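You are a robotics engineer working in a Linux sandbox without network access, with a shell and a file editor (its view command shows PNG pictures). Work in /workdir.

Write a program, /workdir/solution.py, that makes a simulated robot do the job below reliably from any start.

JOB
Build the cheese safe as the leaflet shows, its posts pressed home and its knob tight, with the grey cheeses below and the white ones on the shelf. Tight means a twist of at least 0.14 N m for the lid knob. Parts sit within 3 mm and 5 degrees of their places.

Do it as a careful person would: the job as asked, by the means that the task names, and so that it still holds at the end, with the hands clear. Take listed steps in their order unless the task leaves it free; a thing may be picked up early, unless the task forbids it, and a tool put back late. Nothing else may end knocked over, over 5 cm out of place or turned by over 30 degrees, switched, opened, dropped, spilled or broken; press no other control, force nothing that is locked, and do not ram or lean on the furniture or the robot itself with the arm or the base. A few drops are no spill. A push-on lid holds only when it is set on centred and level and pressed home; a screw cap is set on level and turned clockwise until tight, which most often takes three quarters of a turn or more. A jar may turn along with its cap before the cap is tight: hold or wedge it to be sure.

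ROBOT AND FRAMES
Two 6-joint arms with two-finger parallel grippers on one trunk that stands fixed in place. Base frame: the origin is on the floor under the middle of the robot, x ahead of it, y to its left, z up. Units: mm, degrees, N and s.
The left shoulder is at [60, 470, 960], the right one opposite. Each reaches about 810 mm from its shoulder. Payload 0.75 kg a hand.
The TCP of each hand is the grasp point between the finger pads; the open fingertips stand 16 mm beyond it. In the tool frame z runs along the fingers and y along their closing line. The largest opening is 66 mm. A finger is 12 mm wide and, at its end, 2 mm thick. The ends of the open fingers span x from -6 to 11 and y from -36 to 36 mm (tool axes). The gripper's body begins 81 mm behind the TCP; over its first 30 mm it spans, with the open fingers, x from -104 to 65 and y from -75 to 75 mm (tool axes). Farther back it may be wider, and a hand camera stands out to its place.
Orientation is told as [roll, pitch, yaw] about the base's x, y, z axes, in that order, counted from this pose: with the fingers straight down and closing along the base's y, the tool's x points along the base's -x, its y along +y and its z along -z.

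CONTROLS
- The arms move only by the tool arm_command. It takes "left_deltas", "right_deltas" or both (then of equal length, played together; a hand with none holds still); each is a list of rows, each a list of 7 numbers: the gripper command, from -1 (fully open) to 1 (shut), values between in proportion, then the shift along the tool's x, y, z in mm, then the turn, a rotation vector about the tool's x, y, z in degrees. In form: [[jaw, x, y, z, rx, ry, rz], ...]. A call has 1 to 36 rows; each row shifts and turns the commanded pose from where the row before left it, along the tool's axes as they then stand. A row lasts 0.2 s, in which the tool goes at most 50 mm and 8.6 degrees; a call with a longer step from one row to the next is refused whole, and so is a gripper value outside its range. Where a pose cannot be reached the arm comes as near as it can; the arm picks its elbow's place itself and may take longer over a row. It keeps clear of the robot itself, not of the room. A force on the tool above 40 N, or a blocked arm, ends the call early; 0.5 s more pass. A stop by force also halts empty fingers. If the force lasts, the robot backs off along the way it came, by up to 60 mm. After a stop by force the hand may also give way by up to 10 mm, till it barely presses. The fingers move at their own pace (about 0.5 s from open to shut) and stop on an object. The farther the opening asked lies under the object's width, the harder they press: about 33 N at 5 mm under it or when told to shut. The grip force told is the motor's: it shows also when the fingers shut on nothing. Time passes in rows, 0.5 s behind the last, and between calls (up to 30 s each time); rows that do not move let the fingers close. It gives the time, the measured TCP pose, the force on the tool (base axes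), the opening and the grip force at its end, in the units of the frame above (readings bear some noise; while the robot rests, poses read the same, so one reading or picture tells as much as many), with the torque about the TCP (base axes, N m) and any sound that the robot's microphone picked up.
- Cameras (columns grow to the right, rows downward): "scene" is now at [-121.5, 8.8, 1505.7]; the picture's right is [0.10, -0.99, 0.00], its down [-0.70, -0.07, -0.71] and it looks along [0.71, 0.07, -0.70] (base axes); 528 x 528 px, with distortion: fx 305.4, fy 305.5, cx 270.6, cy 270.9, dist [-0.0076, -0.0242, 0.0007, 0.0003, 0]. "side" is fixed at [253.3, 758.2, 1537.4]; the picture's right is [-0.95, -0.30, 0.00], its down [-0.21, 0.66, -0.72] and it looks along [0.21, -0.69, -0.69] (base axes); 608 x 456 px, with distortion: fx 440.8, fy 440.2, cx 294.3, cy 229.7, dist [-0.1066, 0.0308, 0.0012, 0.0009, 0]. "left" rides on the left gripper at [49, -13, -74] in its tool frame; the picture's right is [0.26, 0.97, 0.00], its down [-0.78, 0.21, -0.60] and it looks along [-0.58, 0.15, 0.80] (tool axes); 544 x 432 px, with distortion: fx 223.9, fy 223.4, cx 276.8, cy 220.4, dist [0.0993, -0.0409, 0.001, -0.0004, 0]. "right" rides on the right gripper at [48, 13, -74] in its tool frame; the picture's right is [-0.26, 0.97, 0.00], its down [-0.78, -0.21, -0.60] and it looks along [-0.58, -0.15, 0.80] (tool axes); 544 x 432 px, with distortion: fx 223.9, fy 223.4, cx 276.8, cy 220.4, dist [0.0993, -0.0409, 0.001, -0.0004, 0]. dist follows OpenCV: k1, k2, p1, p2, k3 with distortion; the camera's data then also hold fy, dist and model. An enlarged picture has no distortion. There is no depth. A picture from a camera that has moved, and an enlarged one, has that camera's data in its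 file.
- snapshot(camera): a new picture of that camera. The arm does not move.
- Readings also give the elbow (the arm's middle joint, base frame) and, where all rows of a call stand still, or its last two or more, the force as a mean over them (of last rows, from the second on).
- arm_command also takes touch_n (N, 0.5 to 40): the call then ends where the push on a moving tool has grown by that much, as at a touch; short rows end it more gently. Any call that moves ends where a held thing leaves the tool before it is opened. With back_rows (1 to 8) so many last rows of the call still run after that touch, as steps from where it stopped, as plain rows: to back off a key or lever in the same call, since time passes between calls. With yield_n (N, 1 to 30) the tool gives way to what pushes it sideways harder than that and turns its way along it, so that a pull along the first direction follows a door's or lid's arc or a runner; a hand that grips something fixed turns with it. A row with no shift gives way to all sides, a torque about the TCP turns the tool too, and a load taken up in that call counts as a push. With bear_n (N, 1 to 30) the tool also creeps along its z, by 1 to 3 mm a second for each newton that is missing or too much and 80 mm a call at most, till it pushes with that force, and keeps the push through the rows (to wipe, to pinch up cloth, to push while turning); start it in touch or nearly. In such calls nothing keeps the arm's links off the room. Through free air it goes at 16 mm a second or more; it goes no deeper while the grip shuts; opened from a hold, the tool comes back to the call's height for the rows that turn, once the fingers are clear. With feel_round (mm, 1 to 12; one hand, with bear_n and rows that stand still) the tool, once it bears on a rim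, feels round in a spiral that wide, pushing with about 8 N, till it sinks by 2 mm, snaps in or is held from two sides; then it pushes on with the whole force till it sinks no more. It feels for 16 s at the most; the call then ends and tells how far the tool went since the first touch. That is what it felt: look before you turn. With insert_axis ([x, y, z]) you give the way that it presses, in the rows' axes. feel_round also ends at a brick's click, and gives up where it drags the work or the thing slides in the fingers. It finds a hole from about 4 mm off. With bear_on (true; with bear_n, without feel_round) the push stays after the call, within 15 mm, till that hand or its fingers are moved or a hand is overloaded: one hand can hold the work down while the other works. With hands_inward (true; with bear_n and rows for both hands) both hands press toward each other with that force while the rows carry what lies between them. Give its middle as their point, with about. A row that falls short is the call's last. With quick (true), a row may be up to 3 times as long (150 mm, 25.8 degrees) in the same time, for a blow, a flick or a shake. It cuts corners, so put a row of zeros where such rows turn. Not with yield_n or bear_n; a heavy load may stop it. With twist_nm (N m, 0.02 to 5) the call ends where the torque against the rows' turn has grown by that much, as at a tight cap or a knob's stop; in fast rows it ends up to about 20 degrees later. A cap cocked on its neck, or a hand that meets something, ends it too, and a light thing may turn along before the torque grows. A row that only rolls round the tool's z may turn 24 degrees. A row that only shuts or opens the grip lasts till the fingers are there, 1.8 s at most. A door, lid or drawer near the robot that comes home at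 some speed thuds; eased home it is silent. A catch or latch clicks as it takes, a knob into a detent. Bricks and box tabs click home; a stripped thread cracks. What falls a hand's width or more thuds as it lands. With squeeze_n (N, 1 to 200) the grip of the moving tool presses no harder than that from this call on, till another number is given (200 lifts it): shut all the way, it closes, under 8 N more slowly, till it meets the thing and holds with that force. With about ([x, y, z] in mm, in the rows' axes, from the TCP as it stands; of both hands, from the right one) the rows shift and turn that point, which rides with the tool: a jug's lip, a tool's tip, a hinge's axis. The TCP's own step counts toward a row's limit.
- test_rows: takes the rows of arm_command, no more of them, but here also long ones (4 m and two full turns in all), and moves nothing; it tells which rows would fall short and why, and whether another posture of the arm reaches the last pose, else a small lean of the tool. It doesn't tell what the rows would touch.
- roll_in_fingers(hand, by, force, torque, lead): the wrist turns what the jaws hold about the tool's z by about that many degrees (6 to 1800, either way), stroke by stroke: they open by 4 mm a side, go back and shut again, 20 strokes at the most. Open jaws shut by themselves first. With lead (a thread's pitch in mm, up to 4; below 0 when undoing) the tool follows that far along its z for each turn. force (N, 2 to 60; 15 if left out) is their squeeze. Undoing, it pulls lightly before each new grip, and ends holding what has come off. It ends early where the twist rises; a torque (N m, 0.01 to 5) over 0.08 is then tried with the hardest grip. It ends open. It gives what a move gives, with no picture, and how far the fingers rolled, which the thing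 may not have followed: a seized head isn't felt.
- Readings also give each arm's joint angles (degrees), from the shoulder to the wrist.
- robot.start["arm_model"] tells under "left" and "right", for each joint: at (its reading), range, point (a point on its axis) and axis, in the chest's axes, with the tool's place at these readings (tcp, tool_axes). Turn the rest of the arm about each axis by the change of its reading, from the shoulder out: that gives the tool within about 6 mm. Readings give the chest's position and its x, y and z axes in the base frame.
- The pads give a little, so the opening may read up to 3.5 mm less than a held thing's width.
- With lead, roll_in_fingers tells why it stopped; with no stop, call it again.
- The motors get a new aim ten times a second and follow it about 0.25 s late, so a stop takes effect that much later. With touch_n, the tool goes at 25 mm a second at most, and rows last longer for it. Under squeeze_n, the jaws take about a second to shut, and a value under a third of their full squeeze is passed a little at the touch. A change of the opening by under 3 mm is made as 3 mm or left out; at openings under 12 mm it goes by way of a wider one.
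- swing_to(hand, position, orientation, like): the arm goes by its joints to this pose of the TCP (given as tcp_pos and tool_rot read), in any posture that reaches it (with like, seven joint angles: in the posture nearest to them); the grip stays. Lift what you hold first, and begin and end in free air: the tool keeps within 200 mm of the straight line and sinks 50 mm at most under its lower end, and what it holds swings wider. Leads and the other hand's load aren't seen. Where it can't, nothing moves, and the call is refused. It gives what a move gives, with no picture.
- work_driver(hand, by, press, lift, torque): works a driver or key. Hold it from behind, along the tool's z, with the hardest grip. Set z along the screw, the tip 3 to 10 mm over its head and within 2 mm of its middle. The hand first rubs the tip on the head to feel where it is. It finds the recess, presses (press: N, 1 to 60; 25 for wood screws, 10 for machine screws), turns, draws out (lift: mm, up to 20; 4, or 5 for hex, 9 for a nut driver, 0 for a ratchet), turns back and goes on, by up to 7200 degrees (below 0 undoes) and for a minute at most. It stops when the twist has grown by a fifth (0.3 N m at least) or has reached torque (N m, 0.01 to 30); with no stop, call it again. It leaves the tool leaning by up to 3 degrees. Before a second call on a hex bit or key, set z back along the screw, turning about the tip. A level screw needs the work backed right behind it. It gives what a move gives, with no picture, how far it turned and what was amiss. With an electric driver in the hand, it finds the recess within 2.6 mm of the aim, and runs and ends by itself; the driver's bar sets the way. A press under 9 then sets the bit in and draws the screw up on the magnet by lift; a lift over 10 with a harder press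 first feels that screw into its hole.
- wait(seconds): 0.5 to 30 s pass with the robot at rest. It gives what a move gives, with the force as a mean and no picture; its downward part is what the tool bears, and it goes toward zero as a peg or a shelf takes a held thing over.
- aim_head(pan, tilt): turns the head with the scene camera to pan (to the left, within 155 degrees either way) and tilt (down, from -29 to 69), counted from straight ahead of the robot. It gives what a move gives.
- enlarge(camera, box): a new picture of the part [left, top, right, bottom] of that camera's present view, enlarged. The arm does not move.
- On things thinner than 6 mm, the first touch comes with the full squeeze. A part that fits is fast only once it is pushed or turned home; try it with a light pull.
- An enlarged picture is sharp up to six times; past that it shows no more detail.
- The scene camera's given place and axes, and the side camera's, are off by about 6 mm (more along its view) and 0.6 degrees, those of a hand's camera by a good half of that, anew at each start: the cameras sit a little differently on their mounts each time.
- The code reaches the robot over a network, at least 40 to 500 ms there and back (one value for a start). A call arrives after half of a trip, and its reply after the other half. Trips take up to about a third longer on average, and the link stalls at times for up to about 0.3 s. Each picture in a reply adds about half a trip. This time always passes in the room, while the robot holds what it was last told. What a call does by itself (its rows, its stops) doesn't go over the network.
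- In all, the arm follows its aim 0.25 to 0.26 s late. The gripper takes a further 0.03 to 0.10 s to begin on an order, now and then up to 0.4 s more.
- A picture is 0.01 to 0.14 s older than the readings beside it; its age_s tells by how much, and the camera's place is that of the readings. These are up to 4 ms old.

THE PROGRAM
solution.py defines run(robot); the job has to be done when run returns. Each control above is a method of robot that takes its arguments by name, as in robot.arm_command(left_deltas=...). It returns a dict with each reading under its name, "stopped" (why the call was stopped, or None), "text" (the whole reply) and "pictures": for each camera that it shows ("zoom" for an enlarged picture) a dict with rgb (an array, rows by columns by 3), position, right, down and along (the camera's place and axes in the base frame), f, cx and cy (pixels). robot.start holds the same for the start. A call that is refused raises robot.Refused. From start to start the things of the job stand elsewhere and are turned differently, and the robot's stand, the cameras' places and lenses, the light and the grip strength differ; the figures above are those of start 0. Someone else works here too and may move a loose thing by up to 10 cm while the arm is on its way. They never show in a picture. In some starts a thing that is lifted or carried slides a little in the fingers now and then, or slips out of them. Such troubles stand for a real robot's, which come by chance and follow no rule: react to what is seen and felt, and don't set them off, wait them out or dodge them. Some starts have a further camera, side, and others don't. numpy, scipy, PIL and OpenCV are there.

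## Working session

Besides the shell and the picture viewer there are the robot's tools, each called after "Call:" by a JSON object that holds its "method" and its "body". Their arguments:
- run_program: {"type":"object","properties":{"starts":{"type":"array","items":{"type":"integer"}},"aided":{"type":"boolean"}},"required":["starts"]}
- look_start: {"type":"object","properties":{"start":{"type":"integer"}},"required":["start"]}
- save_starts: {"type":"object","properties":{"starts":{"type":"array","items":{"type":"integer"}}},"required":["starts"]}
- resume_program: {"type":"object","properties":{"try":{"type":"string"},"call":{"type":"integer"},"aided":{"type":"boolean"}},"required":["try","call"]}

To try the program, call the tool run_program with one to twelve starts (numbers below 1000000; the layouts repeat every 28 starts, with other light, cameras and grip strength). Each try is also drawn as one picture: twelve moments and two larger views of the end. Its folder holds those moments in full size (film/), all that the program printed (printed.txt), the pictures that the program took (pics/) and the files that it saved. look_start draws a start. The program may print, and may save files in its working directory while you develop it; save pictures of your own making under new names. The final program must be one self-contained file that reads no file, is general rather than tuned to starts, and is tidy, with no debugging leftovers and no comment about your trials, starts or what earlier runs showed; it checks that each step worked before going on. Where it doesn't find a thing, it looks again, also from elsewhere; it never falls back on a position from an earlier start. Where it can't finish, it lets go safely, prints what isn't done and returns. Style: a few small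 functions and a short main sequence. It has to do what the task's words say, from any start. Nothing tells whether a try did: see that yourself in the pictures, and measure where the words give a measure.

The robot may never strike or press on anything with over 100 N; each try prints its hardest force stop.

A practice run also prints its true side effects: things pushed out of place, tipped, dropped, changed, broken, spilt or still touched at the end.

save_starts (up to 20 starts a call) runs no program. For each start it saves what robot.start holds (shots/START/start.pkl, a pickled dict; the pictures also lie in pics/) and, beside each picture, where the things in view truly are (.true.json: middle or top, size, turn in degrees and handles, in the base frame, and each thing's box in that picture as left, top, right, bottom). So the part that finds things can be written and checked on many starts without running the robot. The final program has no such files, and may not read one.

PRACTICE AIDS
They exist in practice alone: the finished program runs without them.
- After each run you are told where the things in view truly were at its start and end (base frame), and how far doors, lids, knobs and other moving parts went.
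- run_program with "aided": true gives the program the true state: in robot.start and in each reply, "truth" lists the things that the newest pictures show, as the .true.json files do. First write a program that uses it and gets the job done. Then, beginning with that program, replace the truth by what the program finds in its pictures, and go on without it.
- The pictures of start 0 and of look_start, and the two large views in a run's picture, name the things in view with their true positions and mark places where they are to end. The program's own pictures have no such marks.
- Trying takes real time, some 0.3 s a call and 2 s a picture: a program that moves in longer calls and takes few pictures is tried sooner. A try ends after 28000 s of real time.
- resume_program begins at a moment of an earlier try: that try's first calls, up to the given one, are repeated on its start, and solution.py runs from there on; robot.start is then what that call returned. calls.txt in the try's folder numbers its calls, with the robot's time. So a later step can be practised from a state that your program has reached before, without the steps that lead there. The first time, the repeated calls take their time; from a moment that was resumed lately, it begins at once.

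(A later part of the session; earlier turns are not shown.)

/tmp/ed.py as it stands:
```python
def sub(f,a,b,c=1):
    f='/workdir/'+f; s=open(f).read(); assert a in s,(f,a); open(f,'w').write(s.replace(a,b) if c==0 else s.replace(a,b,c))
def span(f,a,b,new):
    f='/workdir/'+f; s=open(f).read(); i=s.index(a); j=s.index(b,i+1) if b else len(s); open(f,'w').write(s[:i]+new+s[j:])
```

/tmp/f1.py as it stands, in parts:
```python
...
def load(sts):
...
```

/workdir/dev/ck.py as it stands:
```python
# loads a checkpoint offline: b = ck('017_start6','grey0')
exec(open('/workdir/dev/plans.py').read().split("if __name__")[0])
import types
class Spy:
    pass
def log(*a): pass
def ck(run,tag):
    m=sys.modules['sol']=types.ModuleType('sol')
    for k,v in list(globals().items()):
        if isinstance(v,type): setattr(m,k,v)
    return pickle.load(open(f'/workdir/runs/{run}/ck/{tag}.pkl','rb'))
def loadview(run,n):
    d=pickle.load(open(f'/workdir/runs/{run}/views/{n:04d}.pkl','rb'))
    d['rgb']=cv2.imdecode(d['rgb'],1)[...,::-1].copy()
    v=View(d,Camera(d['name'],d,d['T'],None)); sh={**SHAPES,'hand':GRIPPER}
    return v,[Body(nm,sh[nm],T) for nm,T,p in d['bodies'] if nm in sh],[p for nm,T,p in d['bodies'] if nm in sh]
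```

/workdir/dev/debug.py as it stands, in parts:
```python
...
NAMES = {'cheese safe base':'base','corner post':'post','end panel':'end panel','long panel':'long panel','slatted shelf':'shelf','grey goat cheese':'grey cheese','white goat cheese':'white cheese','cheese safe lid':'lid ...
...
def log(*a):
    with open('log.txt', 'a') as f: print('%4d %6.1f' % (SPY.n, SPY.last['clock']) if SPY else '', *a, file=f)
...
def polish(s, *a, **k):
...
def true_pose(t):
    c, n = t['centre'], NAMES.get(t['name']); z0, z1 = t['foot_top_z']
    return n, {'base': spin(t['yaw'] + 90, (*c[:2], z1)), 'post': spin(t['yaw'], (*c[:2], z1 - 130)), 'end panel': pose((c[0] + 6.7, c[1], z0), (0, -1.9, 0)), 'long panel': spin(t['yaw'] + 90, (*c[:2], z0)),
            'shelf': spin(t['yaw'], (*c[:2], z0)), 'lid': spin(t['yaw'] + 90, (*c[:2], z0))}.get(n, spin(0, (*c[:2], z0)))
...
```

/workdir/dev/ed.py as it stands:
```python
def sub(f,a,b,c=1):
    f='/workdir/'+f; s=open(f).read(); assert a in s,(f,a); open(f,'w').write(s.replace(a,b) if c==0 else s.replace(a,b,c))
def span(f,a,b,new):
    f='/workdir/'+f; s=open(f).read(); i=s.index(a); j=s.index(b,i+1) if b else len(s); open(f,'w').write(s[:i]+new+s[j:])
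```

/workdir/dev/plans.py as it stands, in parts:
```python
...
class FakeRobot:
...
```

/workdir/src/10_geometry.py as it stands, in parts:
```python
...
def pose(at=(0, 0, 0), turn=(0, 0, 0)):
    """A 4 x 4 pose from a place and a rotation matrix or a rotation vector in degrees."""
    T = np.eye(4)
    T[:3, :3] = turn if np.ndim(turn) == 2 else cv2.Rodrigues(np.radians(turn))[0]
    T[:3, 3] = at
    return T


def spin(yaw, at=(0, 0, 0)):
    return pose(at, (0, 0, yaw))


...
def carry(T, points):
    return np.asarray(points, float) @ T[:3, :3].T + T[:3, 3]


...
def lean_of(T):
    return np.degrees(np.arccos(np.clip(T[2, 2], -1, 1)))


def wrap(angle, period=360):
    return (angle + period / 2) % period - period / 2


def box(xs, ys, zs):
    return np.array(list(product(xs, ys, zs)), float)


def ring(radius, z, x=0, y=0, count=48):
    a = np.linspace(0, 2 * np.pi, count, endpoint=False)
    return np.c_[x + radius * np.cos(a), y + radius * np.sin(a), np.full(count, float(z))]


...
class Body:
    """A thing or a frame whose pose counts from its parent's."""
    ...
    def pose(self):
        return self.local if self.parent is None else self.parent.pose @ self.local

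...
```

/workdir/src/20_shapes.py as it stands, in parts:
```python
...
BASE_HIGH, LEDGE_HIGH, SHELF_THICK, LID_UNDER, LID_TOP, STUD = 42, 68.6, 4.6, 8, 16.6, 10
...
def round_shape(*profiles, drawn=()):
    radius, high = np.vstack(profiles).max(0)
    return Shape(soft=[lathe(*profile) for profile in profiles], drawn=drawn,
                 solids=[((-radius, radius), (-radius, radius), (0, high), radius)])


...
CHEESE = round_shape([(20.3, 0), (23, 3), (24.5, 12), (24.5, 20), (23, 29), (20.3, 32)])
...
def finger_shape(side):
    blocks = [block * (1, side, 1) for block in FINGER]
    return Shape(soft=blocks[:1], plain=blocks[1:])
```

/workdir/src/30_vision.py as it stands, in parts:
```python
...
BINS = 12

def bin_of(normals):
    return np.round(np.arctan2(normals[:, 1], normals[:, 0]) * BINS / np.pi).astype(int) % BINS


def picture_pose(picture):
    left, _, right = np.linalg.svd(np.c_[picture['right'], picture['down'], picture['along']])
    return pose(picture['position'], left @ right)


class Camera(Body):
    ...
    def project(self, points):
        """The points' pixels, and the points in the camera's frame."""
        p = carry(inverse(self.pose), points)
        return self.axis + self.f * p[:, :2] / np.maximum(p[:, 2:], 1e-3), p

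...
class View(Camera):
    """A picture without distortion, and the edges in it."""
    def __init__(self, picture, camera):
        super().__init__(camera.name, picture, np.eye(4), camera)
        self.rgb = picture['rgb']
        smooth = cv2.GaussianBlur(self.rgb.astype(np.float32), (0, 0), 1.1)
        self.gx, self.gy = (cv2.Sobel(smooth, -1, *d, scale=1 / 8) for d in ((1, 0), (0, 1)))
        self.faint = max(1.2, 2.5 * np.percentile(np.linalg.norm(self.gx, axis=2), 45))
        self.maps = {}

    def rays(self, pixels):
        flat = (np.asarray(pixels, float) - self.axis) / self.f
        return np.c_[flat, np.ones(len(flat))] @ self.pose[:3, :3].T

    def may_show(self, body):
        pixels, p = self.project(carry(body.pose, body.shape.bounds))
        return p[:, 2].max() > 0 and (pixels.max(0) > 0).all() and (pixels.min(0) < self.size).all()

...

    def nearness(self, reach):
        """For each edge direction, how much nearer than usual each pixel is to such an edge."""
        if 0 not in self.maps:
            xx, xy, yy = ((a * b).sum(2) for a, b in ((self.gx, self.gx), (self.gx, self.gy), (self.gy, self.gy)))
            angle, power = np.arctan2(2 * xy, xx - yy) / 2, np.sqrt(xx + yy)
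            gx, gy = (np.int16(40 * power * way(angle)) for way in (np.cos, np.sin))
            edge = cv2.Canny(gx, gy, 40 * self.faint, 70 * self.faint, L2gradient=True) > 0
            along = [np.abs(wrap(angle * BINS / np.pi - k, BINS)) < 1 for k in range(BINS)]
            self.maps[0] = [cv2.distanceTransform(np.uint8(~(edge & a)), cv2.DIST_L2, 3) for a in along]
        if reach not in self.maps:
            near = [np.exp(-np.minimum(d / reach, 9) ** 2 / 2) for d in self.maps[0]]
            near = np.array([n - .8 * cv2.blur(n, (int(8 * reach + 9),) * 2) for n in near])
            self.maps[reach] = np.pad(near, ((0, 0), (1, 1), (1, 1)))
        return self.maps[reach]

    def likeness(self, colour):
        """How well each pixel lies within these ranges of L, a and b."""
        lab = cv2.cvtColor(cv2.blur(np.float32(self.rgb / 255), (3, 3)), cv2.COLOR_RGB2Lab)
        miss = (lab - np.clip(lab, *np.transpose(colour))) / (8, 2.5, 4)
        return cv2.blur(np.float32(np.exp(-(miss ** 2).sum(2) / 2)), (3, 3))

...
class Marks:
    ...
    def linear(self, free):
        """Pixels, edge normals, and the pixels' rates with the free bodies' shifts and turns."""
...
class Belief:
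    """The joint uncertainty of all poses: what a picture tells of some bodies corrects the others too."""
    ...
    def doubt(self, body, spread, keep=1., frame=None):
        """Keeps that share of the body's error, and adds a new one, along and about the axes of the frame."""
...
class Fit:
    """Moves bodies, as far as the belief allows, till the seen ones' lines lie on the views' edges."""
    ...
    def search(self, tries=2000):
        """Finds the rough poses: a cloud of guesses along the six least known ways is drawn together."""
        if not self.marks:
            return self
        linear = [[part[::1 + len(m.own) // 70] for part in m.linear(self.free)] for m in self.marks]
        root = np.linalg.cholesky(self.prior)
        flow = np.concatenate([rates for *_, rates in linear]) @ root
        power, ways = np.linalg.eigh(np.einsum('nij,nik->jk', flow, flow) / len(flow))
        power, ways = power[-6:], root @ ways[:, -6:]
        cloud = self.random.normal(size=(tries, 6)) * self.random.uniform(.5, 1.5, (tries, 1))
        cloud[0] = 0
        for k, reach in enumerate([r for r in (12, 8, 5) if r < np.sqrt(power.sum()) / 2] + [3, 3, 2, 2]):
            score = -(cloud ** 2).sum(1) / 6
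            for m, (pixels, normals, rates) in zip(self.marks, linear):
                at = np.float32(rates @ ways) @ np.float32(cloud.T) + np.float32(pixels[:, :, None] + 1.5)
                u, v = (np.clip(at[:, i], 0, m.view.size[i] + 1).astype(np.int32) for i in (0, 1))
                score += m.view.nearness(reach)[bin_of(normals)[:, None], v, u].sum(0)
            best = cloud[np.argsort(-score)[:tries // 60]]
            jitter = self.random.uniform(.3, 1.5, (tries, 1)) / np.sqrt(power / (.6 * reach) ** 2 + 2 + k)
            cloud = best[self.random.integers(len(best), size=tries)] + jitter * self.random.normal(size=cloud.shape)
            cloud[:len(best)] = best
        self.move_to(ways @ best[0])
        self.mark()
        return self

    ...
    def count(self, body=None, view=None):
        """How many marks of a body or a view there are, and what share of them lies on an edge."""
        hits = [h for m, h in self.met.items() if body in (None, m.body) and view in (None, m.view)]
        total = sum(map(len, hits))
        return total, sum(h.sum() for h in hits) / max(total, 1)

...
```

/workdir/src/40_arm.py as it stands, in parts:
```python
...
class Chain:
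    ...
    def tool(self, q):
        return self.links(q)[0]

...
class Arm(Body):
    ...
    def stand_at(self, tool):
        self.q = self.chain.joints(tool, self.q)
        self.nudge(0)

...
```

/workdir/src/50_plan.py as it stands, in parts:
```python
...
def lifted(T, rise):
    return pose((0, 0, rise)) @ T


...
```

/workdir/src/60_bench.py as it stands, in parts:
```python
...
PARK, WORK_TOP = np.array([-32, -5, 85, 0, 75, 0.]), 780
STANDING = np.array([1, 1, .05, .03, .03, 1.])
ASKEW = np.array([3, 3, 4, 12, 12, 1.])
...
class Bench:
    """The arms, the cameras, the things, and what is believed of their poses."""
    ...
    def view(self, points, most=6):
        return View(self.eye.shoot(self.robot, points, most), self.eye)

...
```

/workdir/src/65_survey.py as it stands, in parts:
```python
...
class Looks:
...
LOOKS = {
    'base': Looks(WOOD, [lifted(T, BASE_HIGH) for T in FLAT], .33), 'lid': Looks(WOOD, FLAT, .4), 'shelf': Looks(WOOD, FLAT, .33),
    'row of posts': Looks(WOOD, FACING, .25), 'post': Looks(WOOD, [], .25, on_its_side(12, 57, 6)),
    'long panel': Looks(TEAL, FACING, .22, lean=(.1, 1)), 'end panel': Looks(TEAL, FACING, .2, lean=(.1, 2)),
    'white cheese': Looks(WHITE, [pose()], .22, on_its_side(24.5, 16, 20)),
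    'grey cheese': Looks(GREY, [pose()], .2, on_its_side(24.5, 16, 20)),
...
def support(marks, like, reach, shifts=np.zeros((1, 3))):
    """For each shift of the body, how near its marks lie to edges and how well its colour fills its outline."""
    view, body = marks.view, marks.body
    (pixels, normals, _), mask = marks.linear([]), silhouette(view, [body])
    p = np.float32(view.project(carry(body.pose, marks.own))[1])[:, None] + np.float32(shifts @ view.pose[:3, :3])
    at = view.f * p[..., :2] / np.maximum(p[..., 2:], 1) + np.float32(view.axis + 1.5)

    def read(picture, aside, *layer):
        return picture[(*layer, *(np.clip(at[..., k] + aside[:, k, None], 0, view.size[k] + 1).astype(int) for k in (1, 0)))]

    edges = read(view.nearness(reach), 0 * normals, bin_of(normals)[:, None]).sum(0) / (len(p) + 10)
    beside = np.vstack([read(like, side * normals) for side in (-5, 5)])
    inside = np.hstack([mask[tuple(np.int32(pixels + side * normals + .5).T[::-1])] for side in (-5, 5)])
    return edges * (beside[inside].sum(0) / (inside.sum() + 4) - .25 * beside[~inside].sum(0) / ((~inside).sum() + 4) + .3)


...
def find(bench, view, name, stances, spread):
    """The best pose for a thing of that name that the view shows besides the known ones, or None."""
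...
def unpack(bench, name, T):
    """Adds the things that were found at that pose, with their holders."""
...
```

```bash
cd /workdir; cat > /tmp/e.py <<'E'
exec(open('/workdir/dev/ed.py').read())
f='/workdir/src/30_vision.py'
span(f,"    def rays(self, pixels):","    def may_show","    def may_show") if False else None
s=open(f).read()
a=s.index("    def rays(self"); b=s.index("    def may_show"); s=s[:a]+s[b:]
a=s.index("    def nearness(self"); b=s.index("    def likeness")
s=s[:a]+'''    def edge_distances(self):
        """For each edge direction, how many quarter pixels each pixel lies from such an edge."""
        xx, xy, yy = ((a * b).sum(2) for a, b in ((self.gx, self.gx), (self.gx, self.gy), (self.gy, self.gy)))
        angle, power = np.arctan2(2 * xy, xx - yy) / 2, np.sqrt(xx + yy)
        gx, gy = (np.int16(40 * power * way(angle)) for way in (np.cos, np.sin))
        edge = cv2.Canny(gx, gy, 40 * self.faint, 70 * self.faint, L2gradient=True) > 0
        bare = (np.uint8(~edge | (np.abs(wrap(angle * BINS / np.pi - k, BINS)) >= 1)) for k in range(BINS))
        return [cv2.convertScaleAbs(cv2.distanceTransform(mask, cv2.DIST_L2, 3), alpha=4) for mask in bare]

    def nearness(self, reach, normals, at):
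        """How much nearer than usual these pixels lie to edges with these normals."""
        if reach not in self.maps:
            self.distances = self.distances or self.edge_distances()
            curve, size = np.float32(100 * np.exp(-(np.arange(256) / 4 / reach) ** 2 / 2)), (8 * reach + 9,) * 2
            self.maps[reach] = np.pad([np.int8(np.rint(curve[d] - .8 * cv2.blur(curve[d], size))) for d in self.distances],
                                      ((0, 0), (1, 1), (1, 1)))
        bins = np.round(np.arctan2(normals[:, 1:], normals[:, :1]) * BINS / np.pi).astype(int) % BINS
        return self.maps[reach][(bins, *self.cells(at))] / np.float32(100)

    def cells(self, at):
        """The rows and columns of these pixels in a map with a margin of one."""
        return tuple(np.clip(at[:, k] + 1.5, 0, self.size[k] + 1).astype(np.int32) for k in (1, 0))

'''+s[b:]
s=s.replace("self.maps = {}","self.distances, self.maps = None, {}")
a=s.index("def bin_of"); b=s.index("def picture_pose"); s=s[:a]+s[b:]
s=s.replace('''                at = np.float32(rates @ ways) @ np.float32(cloud.T) + np.float32(pixels[:, :, None] + 1.5)
                u, v = (np.clip(at[:, i], 0, m.view.size[i] + 1).astype(np.int32) for i in (0, 1))
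                score += m.view.nearness(reach)[bin_of(normals)[:, None], v, u].sum(0)
''','''                at = np.float32(rates @ ways) @ np.float32(cloud.T) + np.float32(pixels[:, :, None])
                score += m.view.nearness(reach, normals, at).sum(0)
''')
open(f,'w').write(s)
f='/workdir/src/65_survey.py'
s=open(f).read()
a=s.index("    p = np.float32(view.project(carry(body.pose, marks.own))[1])"); b=s.index("    inside = np.hstack")
s=s[:a]+'''    p = np.float32(view.project(carry(body.pose, marks.own))[1])[:, :, None] + np.float32(shifts @ view.pose[:3, :3]).T
    at = view.f * p[:, :2] / np.maximum(p[:, 2:], 1) + np.float32(view.axis[:, None])
    edges = view.nearness(reach, normals, at).sum(0) / (len(p) + 10)
    beside = np.vstack([like[view.cells(at + np.float32(side * normals[:, :, None]))] for side in (-5, 5)])
'''+s[b:]
open(f,'w').write(s)
E
python3 /tmp/e.py; cat > /tmp/l.py <<'E'
exec(open('/workdir/dev/ck.py').read())
def loadpano(f,cam=None):
    d=pickle.load(open(f,'rb')); d['rgb']=cv2.imdecode(d['rgb'],1)[...,::-1].copy()
    return d
for f in sys.argv[1:]:
    d=loadpano(f); b=Bench(FakeRobot(0)); b.head.local=d['T']
    for a in b.arms: a.stand_at(a.chain.tool(PARK))
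    v=View(d,b.eye); t=time.time()
    T=find(b,v,'base',[lifted(T,WORK_TOP) for T in LOOKS['base'].standing],(12,12,12,0,0,4)); b.table.local=pose((0,0,T[2,3]-BASE_HIGH)); unpack(b,'base',T)
    tr=[x['centre'] for x in d['truth'] if NAMES.get(x['name'])=='lid'][0]
    rec=[]; _s=support
    def support(marks,like,reach,*a):
        o=_s(marks,like,reach,*a)
        if not a:
            px,nr,_=marks.linear([]); e=marks.view.nearness(2,nr,px[:,:,None])[:,0]
            own=marks.own; side=np.where(np.abs(own[:,:2]).max(1)<10,4,np.where(np.abs(marks.ways[:,0])>.7,own[:,1]>0,2+(own[:,0]>0)))
            rec.append((round(float(o[0]),2),int(np.linalg.norm((marks.body.at-tr)[:2])),[round(float(e[side==k].mean()),2) for k in range(5) if (side==k).any()]))
        return o
    find(b,v,'lid',[b.table.pose@T for T in LOOKS['lid'].standing],LOOKS['lid'].spread); support=_s
    rec.sort(reverse=True)
    print(f[-19:-8],'true',[r for r in rec if r[1]<20][:1],'false',[r for r in rec if r[1]>=20][:2],'%.0fs'%(time.time()-t))
import resource; print(resource.getrusage(0).ru_maxrss/1000,'MB')
E
(python3 /tmp/l.py runs/023_start{28,29,33,34,37,38}/pano/000[89].pkl & python3 /tmp/l.py runs/023_start{40,46,47,48,50,54}/pano/000[89].pkl; wait) 2>&1
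```

```text
art28/pano/ true [(0.68, 7, [0.61, 0.68, 0.47, 0.64, 0.37])] false [(0.42, 797, [0.68, -0.01, 0.59, 0.47, 0.0]), (0.38, 789, [0.39, 0.0, 0.61, 0.52, 0.09])] 23s
art29/pano/ true [(0.58, 9, [0.54, 0.56, 0.46, 0.53, 0.24])] false [(0.47, 311, [0.76, 0.0, 0.55, 0.56, 0.27]), (0.44, 139, [0.81, 0.03, 0.7, 0.26, 0.12])] 25s
art33/pano/ true [(0.58, 9, [0.56, 0.62, 0.45, 0.56, 0.45])] false [(0.4, 830, [0.65, -0.01, 0.49, 0.49, -0.02]), (0.39, 824, [0.41, 0.0, 0.67, 0.53, -0.04])] 24s
art34/pano/ true [(0.39, 9, [0.05, 0.61, 0.37, 0.47, 0.25])] false [(0.45, 935, [0.63, -0.0, 0.63, 0.53, 0.16]), (0.44, 935, [0.63, -0.0, 0.63, 0.52, 0.16])] 24s
art37/pano/ true [(0.49, 13, [0.55, 0.63, 0.33, 0.42, 0.4])] false [(0.41, 855, [0.61, 0.0, 0.53, 0.52, 0.0]), (0.38, 838, [0.43, 0.0, 0.64, 0.47, -0.05])] 25s
art38/pano/ true [(0.57, 5, [0.64, 0.62, 0.44, 0.49, 0.31])] false [(0.41, 842, [0.65, -0.01, 0.53, 0.51, 0.0]), (0.4, 842, [0.65, -0.01, 0.54, 0.5, 0.0])] 24s
295.028 MB
art40/pano/ true [(0.54, 9, [0.62, 0.45, 0.45, 0.51, 0.48])] false [(0.45, 950, [0.63, 0.0, 0.64, 0.54, -0.02]), (0.45, 50, [0.7, 0.3, 0.01, 0.75, 0.09])] 25s
art46/pano/ true [(0.53, 16, [0.71, 0.36, 0.37, 0.53, 0.32])] false [(0.38, 33, [0.53, 0.7, 0.51, 0.08, 0.0]), (0.34, 838, [0.6, 0.0, 0.42, 0.5, -0.02])] 25s
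art47/pano/ true [(0.57, 8, [0.58, 0.48, 0.59, 0.52, 0.29])] false [(0.5, 777, [0.72, -0.01, 0.69, 0.59, 0.0]), (0.5, 777, [0.71, -0.01, 0.7, 0.6, 0.0])] 24s
art48/pano/ true [(0.44, 5, [0.17, 0.6, 0.4, 0.52, 0.33])] false [(0.5, 944, [0.65, 0.0, 0.73, 0.56, 0.0]), (0.49, 943, [0.66, 0.0, 0.73, 0.56, 0.0])] 25s
art50/pano/ true [(0.5, 7, [0.64, 0.48, 0.27, 0.58, 0.49])] false [(0.48, 887, [0.59, 0.0, 0.65, 0.54, -0.02]), (0.42, 877, [0.34, 0.0, 0.72, 0.64, -0.0])] 26s
art54/pano/ true [(0.61, 7, [0.58, 0.55, 0.42, 0.57, 0.62])] false [(0.48, 843, [0.65, -0.01, 0.68, 0.56, -0.01]), (0.48, 843, [0.65, -0.01, 0.68, 0.55, -0.01])] 24s
294.732 MB
```

```bash
cd /workdir; cat > /tmp/c.py <<'E'
exec(open('/workdir/dev/ck.py').read())
for f in sys.argv[1:]:
    d=pickle.load(open(f,'rb')); d['rgb']=cv2.imdecode(d['rgb'],1)[...,::-1].copy()
    v=View(d,Camera('s',d,d['T'],None)); lab=cv2.cvtColor(cv2.blur(np.float32(v.rgb/255),(3,3)),cv2.COLOR_RGB2Lab)
    tp={}
    for t in d['truth']:
        n,T=true_pose(t)
        if n: tp[n]=T
    def col(T,pts):
        px=np.int32(v.project(carry(T,pts))[0]); px=np.clip(px,0,v.size-1); c=lab[px[:,1],px[:,0]]; h=np.degrees(np.arctan2(c[:,2],c[:,1]))
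        return 'L%2.0f-%2.0f C%2.0f h%2.0f-%2.0f'%(*np.percentile(c[:,0],(15,85)),np.median(np.hypot(c[:,1],c[:,2])),*np.percentile(h,(15,85)))
    g=lambda xs,ys,z:box(np.linspace(*xs,9),np.linspace(*ys,9),[z])
    print(f.split('/')[1][-7:],'base',col(tp['base'],g((40,70),(-70,70),0)),'| lid',col(tp['lid'],g((-65,65),(-95,95),16)),'| left',col(tp['base'],g((-100,80),(480,620),-50)),'| shelf',col(tp['shelf'],g((-25,-14),(15,45),4)))
E
python3 /tmp/c.py runs/023_start*/pano/000[89].pkl pano/*_start.pkl
```

```text
start28 base L50-55 C44 h69-72 | lid L54-60 C43 h70-72 | left L69-73 C41 h68-70 | shelf L39-65 C44 h65-68
start29 base L58-61 C49 h70-72 | lid L60-67 C50 h71-73 | left L74-78 C48 h69-70 | shelf L44-80 C47 h67-83
start33 base L65-70 C54 h73-74 | lid L60-69 C53 h73-75 | left L81-87 C46 h76-83 | shelf L35-76 C53 h69-71
start34 base L48-53 C44 h71-72 | lid L58-64 C40 h71-73 | left L67-74 C39 h70-72 | shelf L54-81 C34 h68-90
start37 base L56-63 C42 h76-78 | lid L53-62 C41 h76-78 | left L74-78 C36 h76-78 | shelf L63-75 C41 h72-85
start38 base L55-58 C44 h78-80 | lid L57-63 C42 h78-81 | left L67-72 C38 h77-79 | shelf L40-62 C44 h74-75
start40 base L65-71 C48 h72-74 | lid L63-72 C47 h73-75 | left L76-81 C39 h70-72 | shelf L40-73 C48 h68-71
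start46 base L60-66 C39 h78-80 | lid L70-74 C37 h79-82 | left L74-78 C28 h76-79 | shelf L74-84 C27 h82-103
start47 base L69-72 C49 h73-74 | lid L68-74 C48 h73-75 | left L84-87 C36 h72-75 | shelf L41-80 C36 h63-71
start48 base L66-71 C42 h77-79 | lid L71-77 C38 h76-79 | left L78-82 C32 h75-77 | shelf L37-78 C37 h71-75
start50 base L60-65 C43 h75-76 | lid L61-67 C45 h75-77 | left L72-75 C40 h74-76 | shelf L24-67 C45 h69-73
start54 base L63-69 C49 h73-75 | lid L63-72 C46 h73-75 | left L77-81 C38 h71-73 | shelf L53-76 C45 h68-72
art.pkl base L61-63 C45 h73-75 | lid L61-72 C45 h73-75 | left L75-80 C40 h72-73 | shelf L30-70 C44 h66-70
art.pkl base L55-59 C41 h71-73 | lid L58-65 C41 h71-74 | left L69-78 C38 h70-71 | shelf L40-66 C45 h66-68
art.pkl base L52-57 C43 h75-77 | lid L59-67 C44 h76-78 | left L73-77 C41 h75-77 | shelf L42-82 C44 h72-91
art.pkl base L70-74 C56 h71-72 | lid L79-85 C52 h72-81 | left L85-89 C38 h78-84 | shelf L43-81 C52 h66-73
art.pkl base L51-81 C31 h75-98 | lid L55-72 C36 h77-80 | left L74-79 C32 h76-78 | shelf L67-80 C26 h73-101
art.pkl base L50-54 C45 h70-72 | lid L53-61 C45 h70-73 | left L66-71 C43 h69-70 | shelf L54-64 C45 h67-74
art.pkl base L64-71 C37 h76-79 | lid L69-82 C41 h76-79 | left L85-89 C30 h74-76 | shelf L61-89 C36 h72-96
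art.pkl base L46-49 C42 h73-74 | lid L46-54 C40 h72-74 | left L64-70 C38 h72-73 | shelf L29-58 C42 h67-70
```

```bash
cd /workdir; cat > dev/slips.py <<'E'
import re,sys,glob
for f in sorted(glob.glob(f'/workdir/runs/{sys.argv[1]}*/log.txt')):
    L=open(f).read().split('\n'); out={}; held=False; ph=''
    for i,l in enumerate(L):
        if ' PLAN ' in l: name=l.split()[3][:5]; ph='t'
        if '> put_in' in l: ph='u'
        if '> sink' in l: ph='s'
        if '> leave' in l: ph=''
        if 'left the tool' in l and 'TROUBLE' in l: out[int(l.split()[0])]='OUT-'+name
        m=re.search(r'fit \[.*\] (\w+) ?:(\d+)/(\S+) \|(.*)\| chi (\d+)',l)
        if m and ph and m[1]==name:
            k=re.search(name+r' ?\((\S+),(\S+)\)',m[4])
            n=int(l.split()[0]); out.pop(n,None)
            if k and float(k[1])>4 and int(m[5])>12: out[n]='%s%s(%s,%s)'%(ph,':'+name,k[1],k[2])
    print(f.split('/')[-2][9:],' '.join('%d%s'%x for x in out.items()))
E
python3 dev/slips.py 023 | cut -c1-600
```

```text
28 832u:long(5.9,5.1) 898t:long(4.2,6.3)
29 578t:long(14.4,8.0) 584u:long(12.9,4.7) 598u:long(16.0,3.1) 600OUT-long 611u:long(16.5,3.0) 633t:long(20.4,3.1) 655t:long(15.3,2.4) 677t:long(10.0,2.1)
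33 663t:white(9.1,25.5) 757u:long(4.2,3.4)
34 690u:white(4.7,2.0) 842t:long(7.9,6.4) 853u:long(7.3,5.9) 865u:long(4.3,0.9) 904t:long(5.7,6.0) 910u:long(10.1,4.7) 917u:long(21.1,9.3) 923u:long(19.1,10.7) 937u:long(7.0,3.0) 944u:long(5.6,2.4) 1003s:long(15.6,6.1) 1031t:long(7.3,7.6) 1044u:long(16.9,0.6) 1108t:long(7.5,6.2) 1114u:long(13.7,8.2) 1173t:lid(5.1,0.1)
37 
38 566OUT-white 574u:white(17.4,0.2)
40 258t:grey(7.1,1.9) 670t:long(4.7,5.3) 676u:long(4.5,5.3)
46 721u:long(7.9,1.9) 782t:long(7.2,6.5) 787u:long(7.2,6.2)
47 235t:grey(62.9,22.4) 248u:grey(6.0,17.2) 675u:long(15.1,7.4)
48 286u:grey(8.3,23.4) 763t:long(8.2,5.9) 769u:long(7.2,5.9) 838t:lid(8.4,0.9) 847t:lid(4.2,1.5)
50 308t:grey(6.0,2.2) 326u:grey(5.1,6.8) 611OUT-grey
54 274t:grey(7.7,2.7)
```

```bash
cd /workdir; cat > /tmp/c.py <<'E'
exec(open('/workdir/dev/ck.py').read())
import re
PROFILE=[(20.3, 0), (23, 3), (24.5, 12), (24.5, 20), (23, 29), (20.3, 32)]
A=CHEESE; Bs=round_shape(PROFILE,drawn=[ring(20.3,32)]); Cs=round_shape(PROFILE,drawn=[ring(21,31.3)])
for run in sys.argv[1:]:
    L=open(f'/workdir/runs/{run}/log.txt').read().split('\n')
    for i,l in enumerate(L):
        if re.search(' PLAN (grey|white)',l):
            name=' '.join(l.split()[3:5]); ns=[]
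            for x in L[i:]:
                if '> put_in' in x or 'TROUBLE' in x: break
                if ' fit ' in x and int(x.split()[0]) not in ns: ns.append(int(x.split()[0]))
            row=[]
            for n in ns[:3]:
                v,bodies,par=loadview(run,n); d=pickle.load(open(f'/workdir/runs/{run}/views/{n:04d}.pkl','rb'))
                hand=min((b for b in bodies if b.name=='hand'),key=lambda b:np.linalg.norm(b.at-v.at))
                c=min((b for b in bodies if b.name==name),key=lambda b:np.linalg.norm(b.at-hand.at))
                tt=min((t for t in d['truth'] if NAMES.get(t['name'])==name),key=lambda t:np.linalg.norm(t['centre']-c.centre),default={'tilt':-1})['tilt']
                fing=[Body('f',finger_shape(s),T) for s,(nm,T,p) in zip((1,-1)*2,[b for b in d['bodies'] if b[0]=='finger'])]
                o=[]
                for sh,sp in ((A,2*STANDING),(A,ASKEW),(Bs,2*STANDING),(Bs,ASKEW)):
                    b=Body(name,sh,spin(0,c.centre-(0,0,16))); bl=Belief(); bl.doubt(b,sp,frame=pose(b.centre))
                    f=Fit([v],[b],[x for x in bodies if x is not c]+fing,bl).search().polish(); o.append('%2.0f'%(100*f.count(b)[1])+('/%2.0f'%lean_of(b.pose) if sp is ASKEW else ''))
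                row.append(' '.join(o))
            print(run[-2:],name[:2],'tilt %2d'%tt,' | '.join(row))
E
python3 /tmp/c.py 023_start{54,48,33,40,50,47}
```

```text
54 gr tilt 32 89 97/ 9 73 87/ 8 | 86 94/ 5 68 79/ 7
54 gr tilt 32 95 94/ 9 70 81/ 7 | 79 96/ 3 67 80/ 8 | 54 98/ 7 63 79/16
48 gr tilt 33 89 92/13 71 86/ 3 | 90 96/10 74 90/ 5 | 60 100/ 6 62 66/ 8
48 gr tilt  0 100 97/11 93 93/ 8 | 98 98/13 87 87/15 | 95 97/ 3 98 96/ 1
48 gr tilt  0 100 96/ 0 87 80/21 | 100 100/ 1 87 82/ 0 | 94 91/ 1 82 82/ 1
48 wh tilt  0 100 100/ 1 89 88/ 0 | 100 100/ 0 97 98/ 0 | 87 86/ 0 90 91/ 0
48 wh tilt  0  0  2/12  0  3/10
48 wh tilt  0 100 100/ 2 94 97/ 1 | 100 100/ 1 92 95/ 1 | 100 100/ 1 98 97/ 0
33 gr tilt  0 100 100/ 1 91 96/ 2 | 100 98/ 5 89 88/ 1 | 94 88/12 92 91/ 1
33 gr tilt  0 93 100/17 88 86/20 | 98 98/ 1 82 88/ 3 | 96 100/11 86 86/ 2
33 wh tilt 28 81 96/27 59 94/27 | 64 95/26 55 93/27 | 45 81/26 40 73/26
33 wh tilt  0 100 100/ 3 94 96/ 1 | 100 100/ 4 99 98/ 1 | 100 100/ 1 100 100/ 1
40 gr tilt  0 98 98/ 1 94 94/ 1 | 95 93/ 1 89 91/ 0 | 100 100/13 91 93/ 0
40 gr tilt  0 81 83/10 82 85/ 0 | 77 76/ 1 84 80/ 0 | 52 58/ 4 63 64/ 0
40 wh tilt  0 100 100/ 2 91 92/ 1 | 100 100/ 1 91 90/ 0 | 83 83/ 1 84 82/ 1
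40 wh tilt  0 100 100/ 2 85 87/ 5 | 98 98/ 3 86 89/ 2 | 97 94/ 2 87 88/ 1
50 gr tilt  0 100 100/ 1 89 90/ 2 | 100 100/ 3 92 93/ 1 | 97 94/11 89 90/ 1
50 gr tilt  0 100 100/ 1 98 98/ 1 | 100 100/10 90 93/ 2 | 100 97/11 87 93/ 2
50 gr tilt  0 100 100/ 1 92 96/ 2 | 91 98/11 91 90/ 3 | 91 91/ 3 86 83/12
47 gr tilt  0 89 95/16 87 89/ 2 | 93 98/10 93 94/ 3 | 92 97/10 92 92/ 1
47 gr tilt  0 100 100/ 1 97 99/ 1 | 100 100/ 0 100 100/ 1 | 95 97/ 3 97 97/ 0
47 wh tilt  0 100 100/ 2 68 100/ 9 | 100 100/ 7 67 89/ 2 | 94 94/ 7 87 83/17
47 wh tilt  0 100 100/ 1 77 92/ 6 | 100 100/ 1 76 92/ 7 | 100 100/ 3 85 78/ 7
```

```bash
cd /workdir; wc -l src/*.py
```

```text
   18 src/00_head.py
  200 src/10_geometry.py
   88 src/20_shapes.py
  260 src/30_vision.py
  216 src/40_arm.py
  103 src/50_plan.py
  146 src/60_bench.py
  162 src/65_survey.py
  119 src/70_kinds.py
  282 src/80_skills.py
   54 src/90_main.py
 1648 total
```

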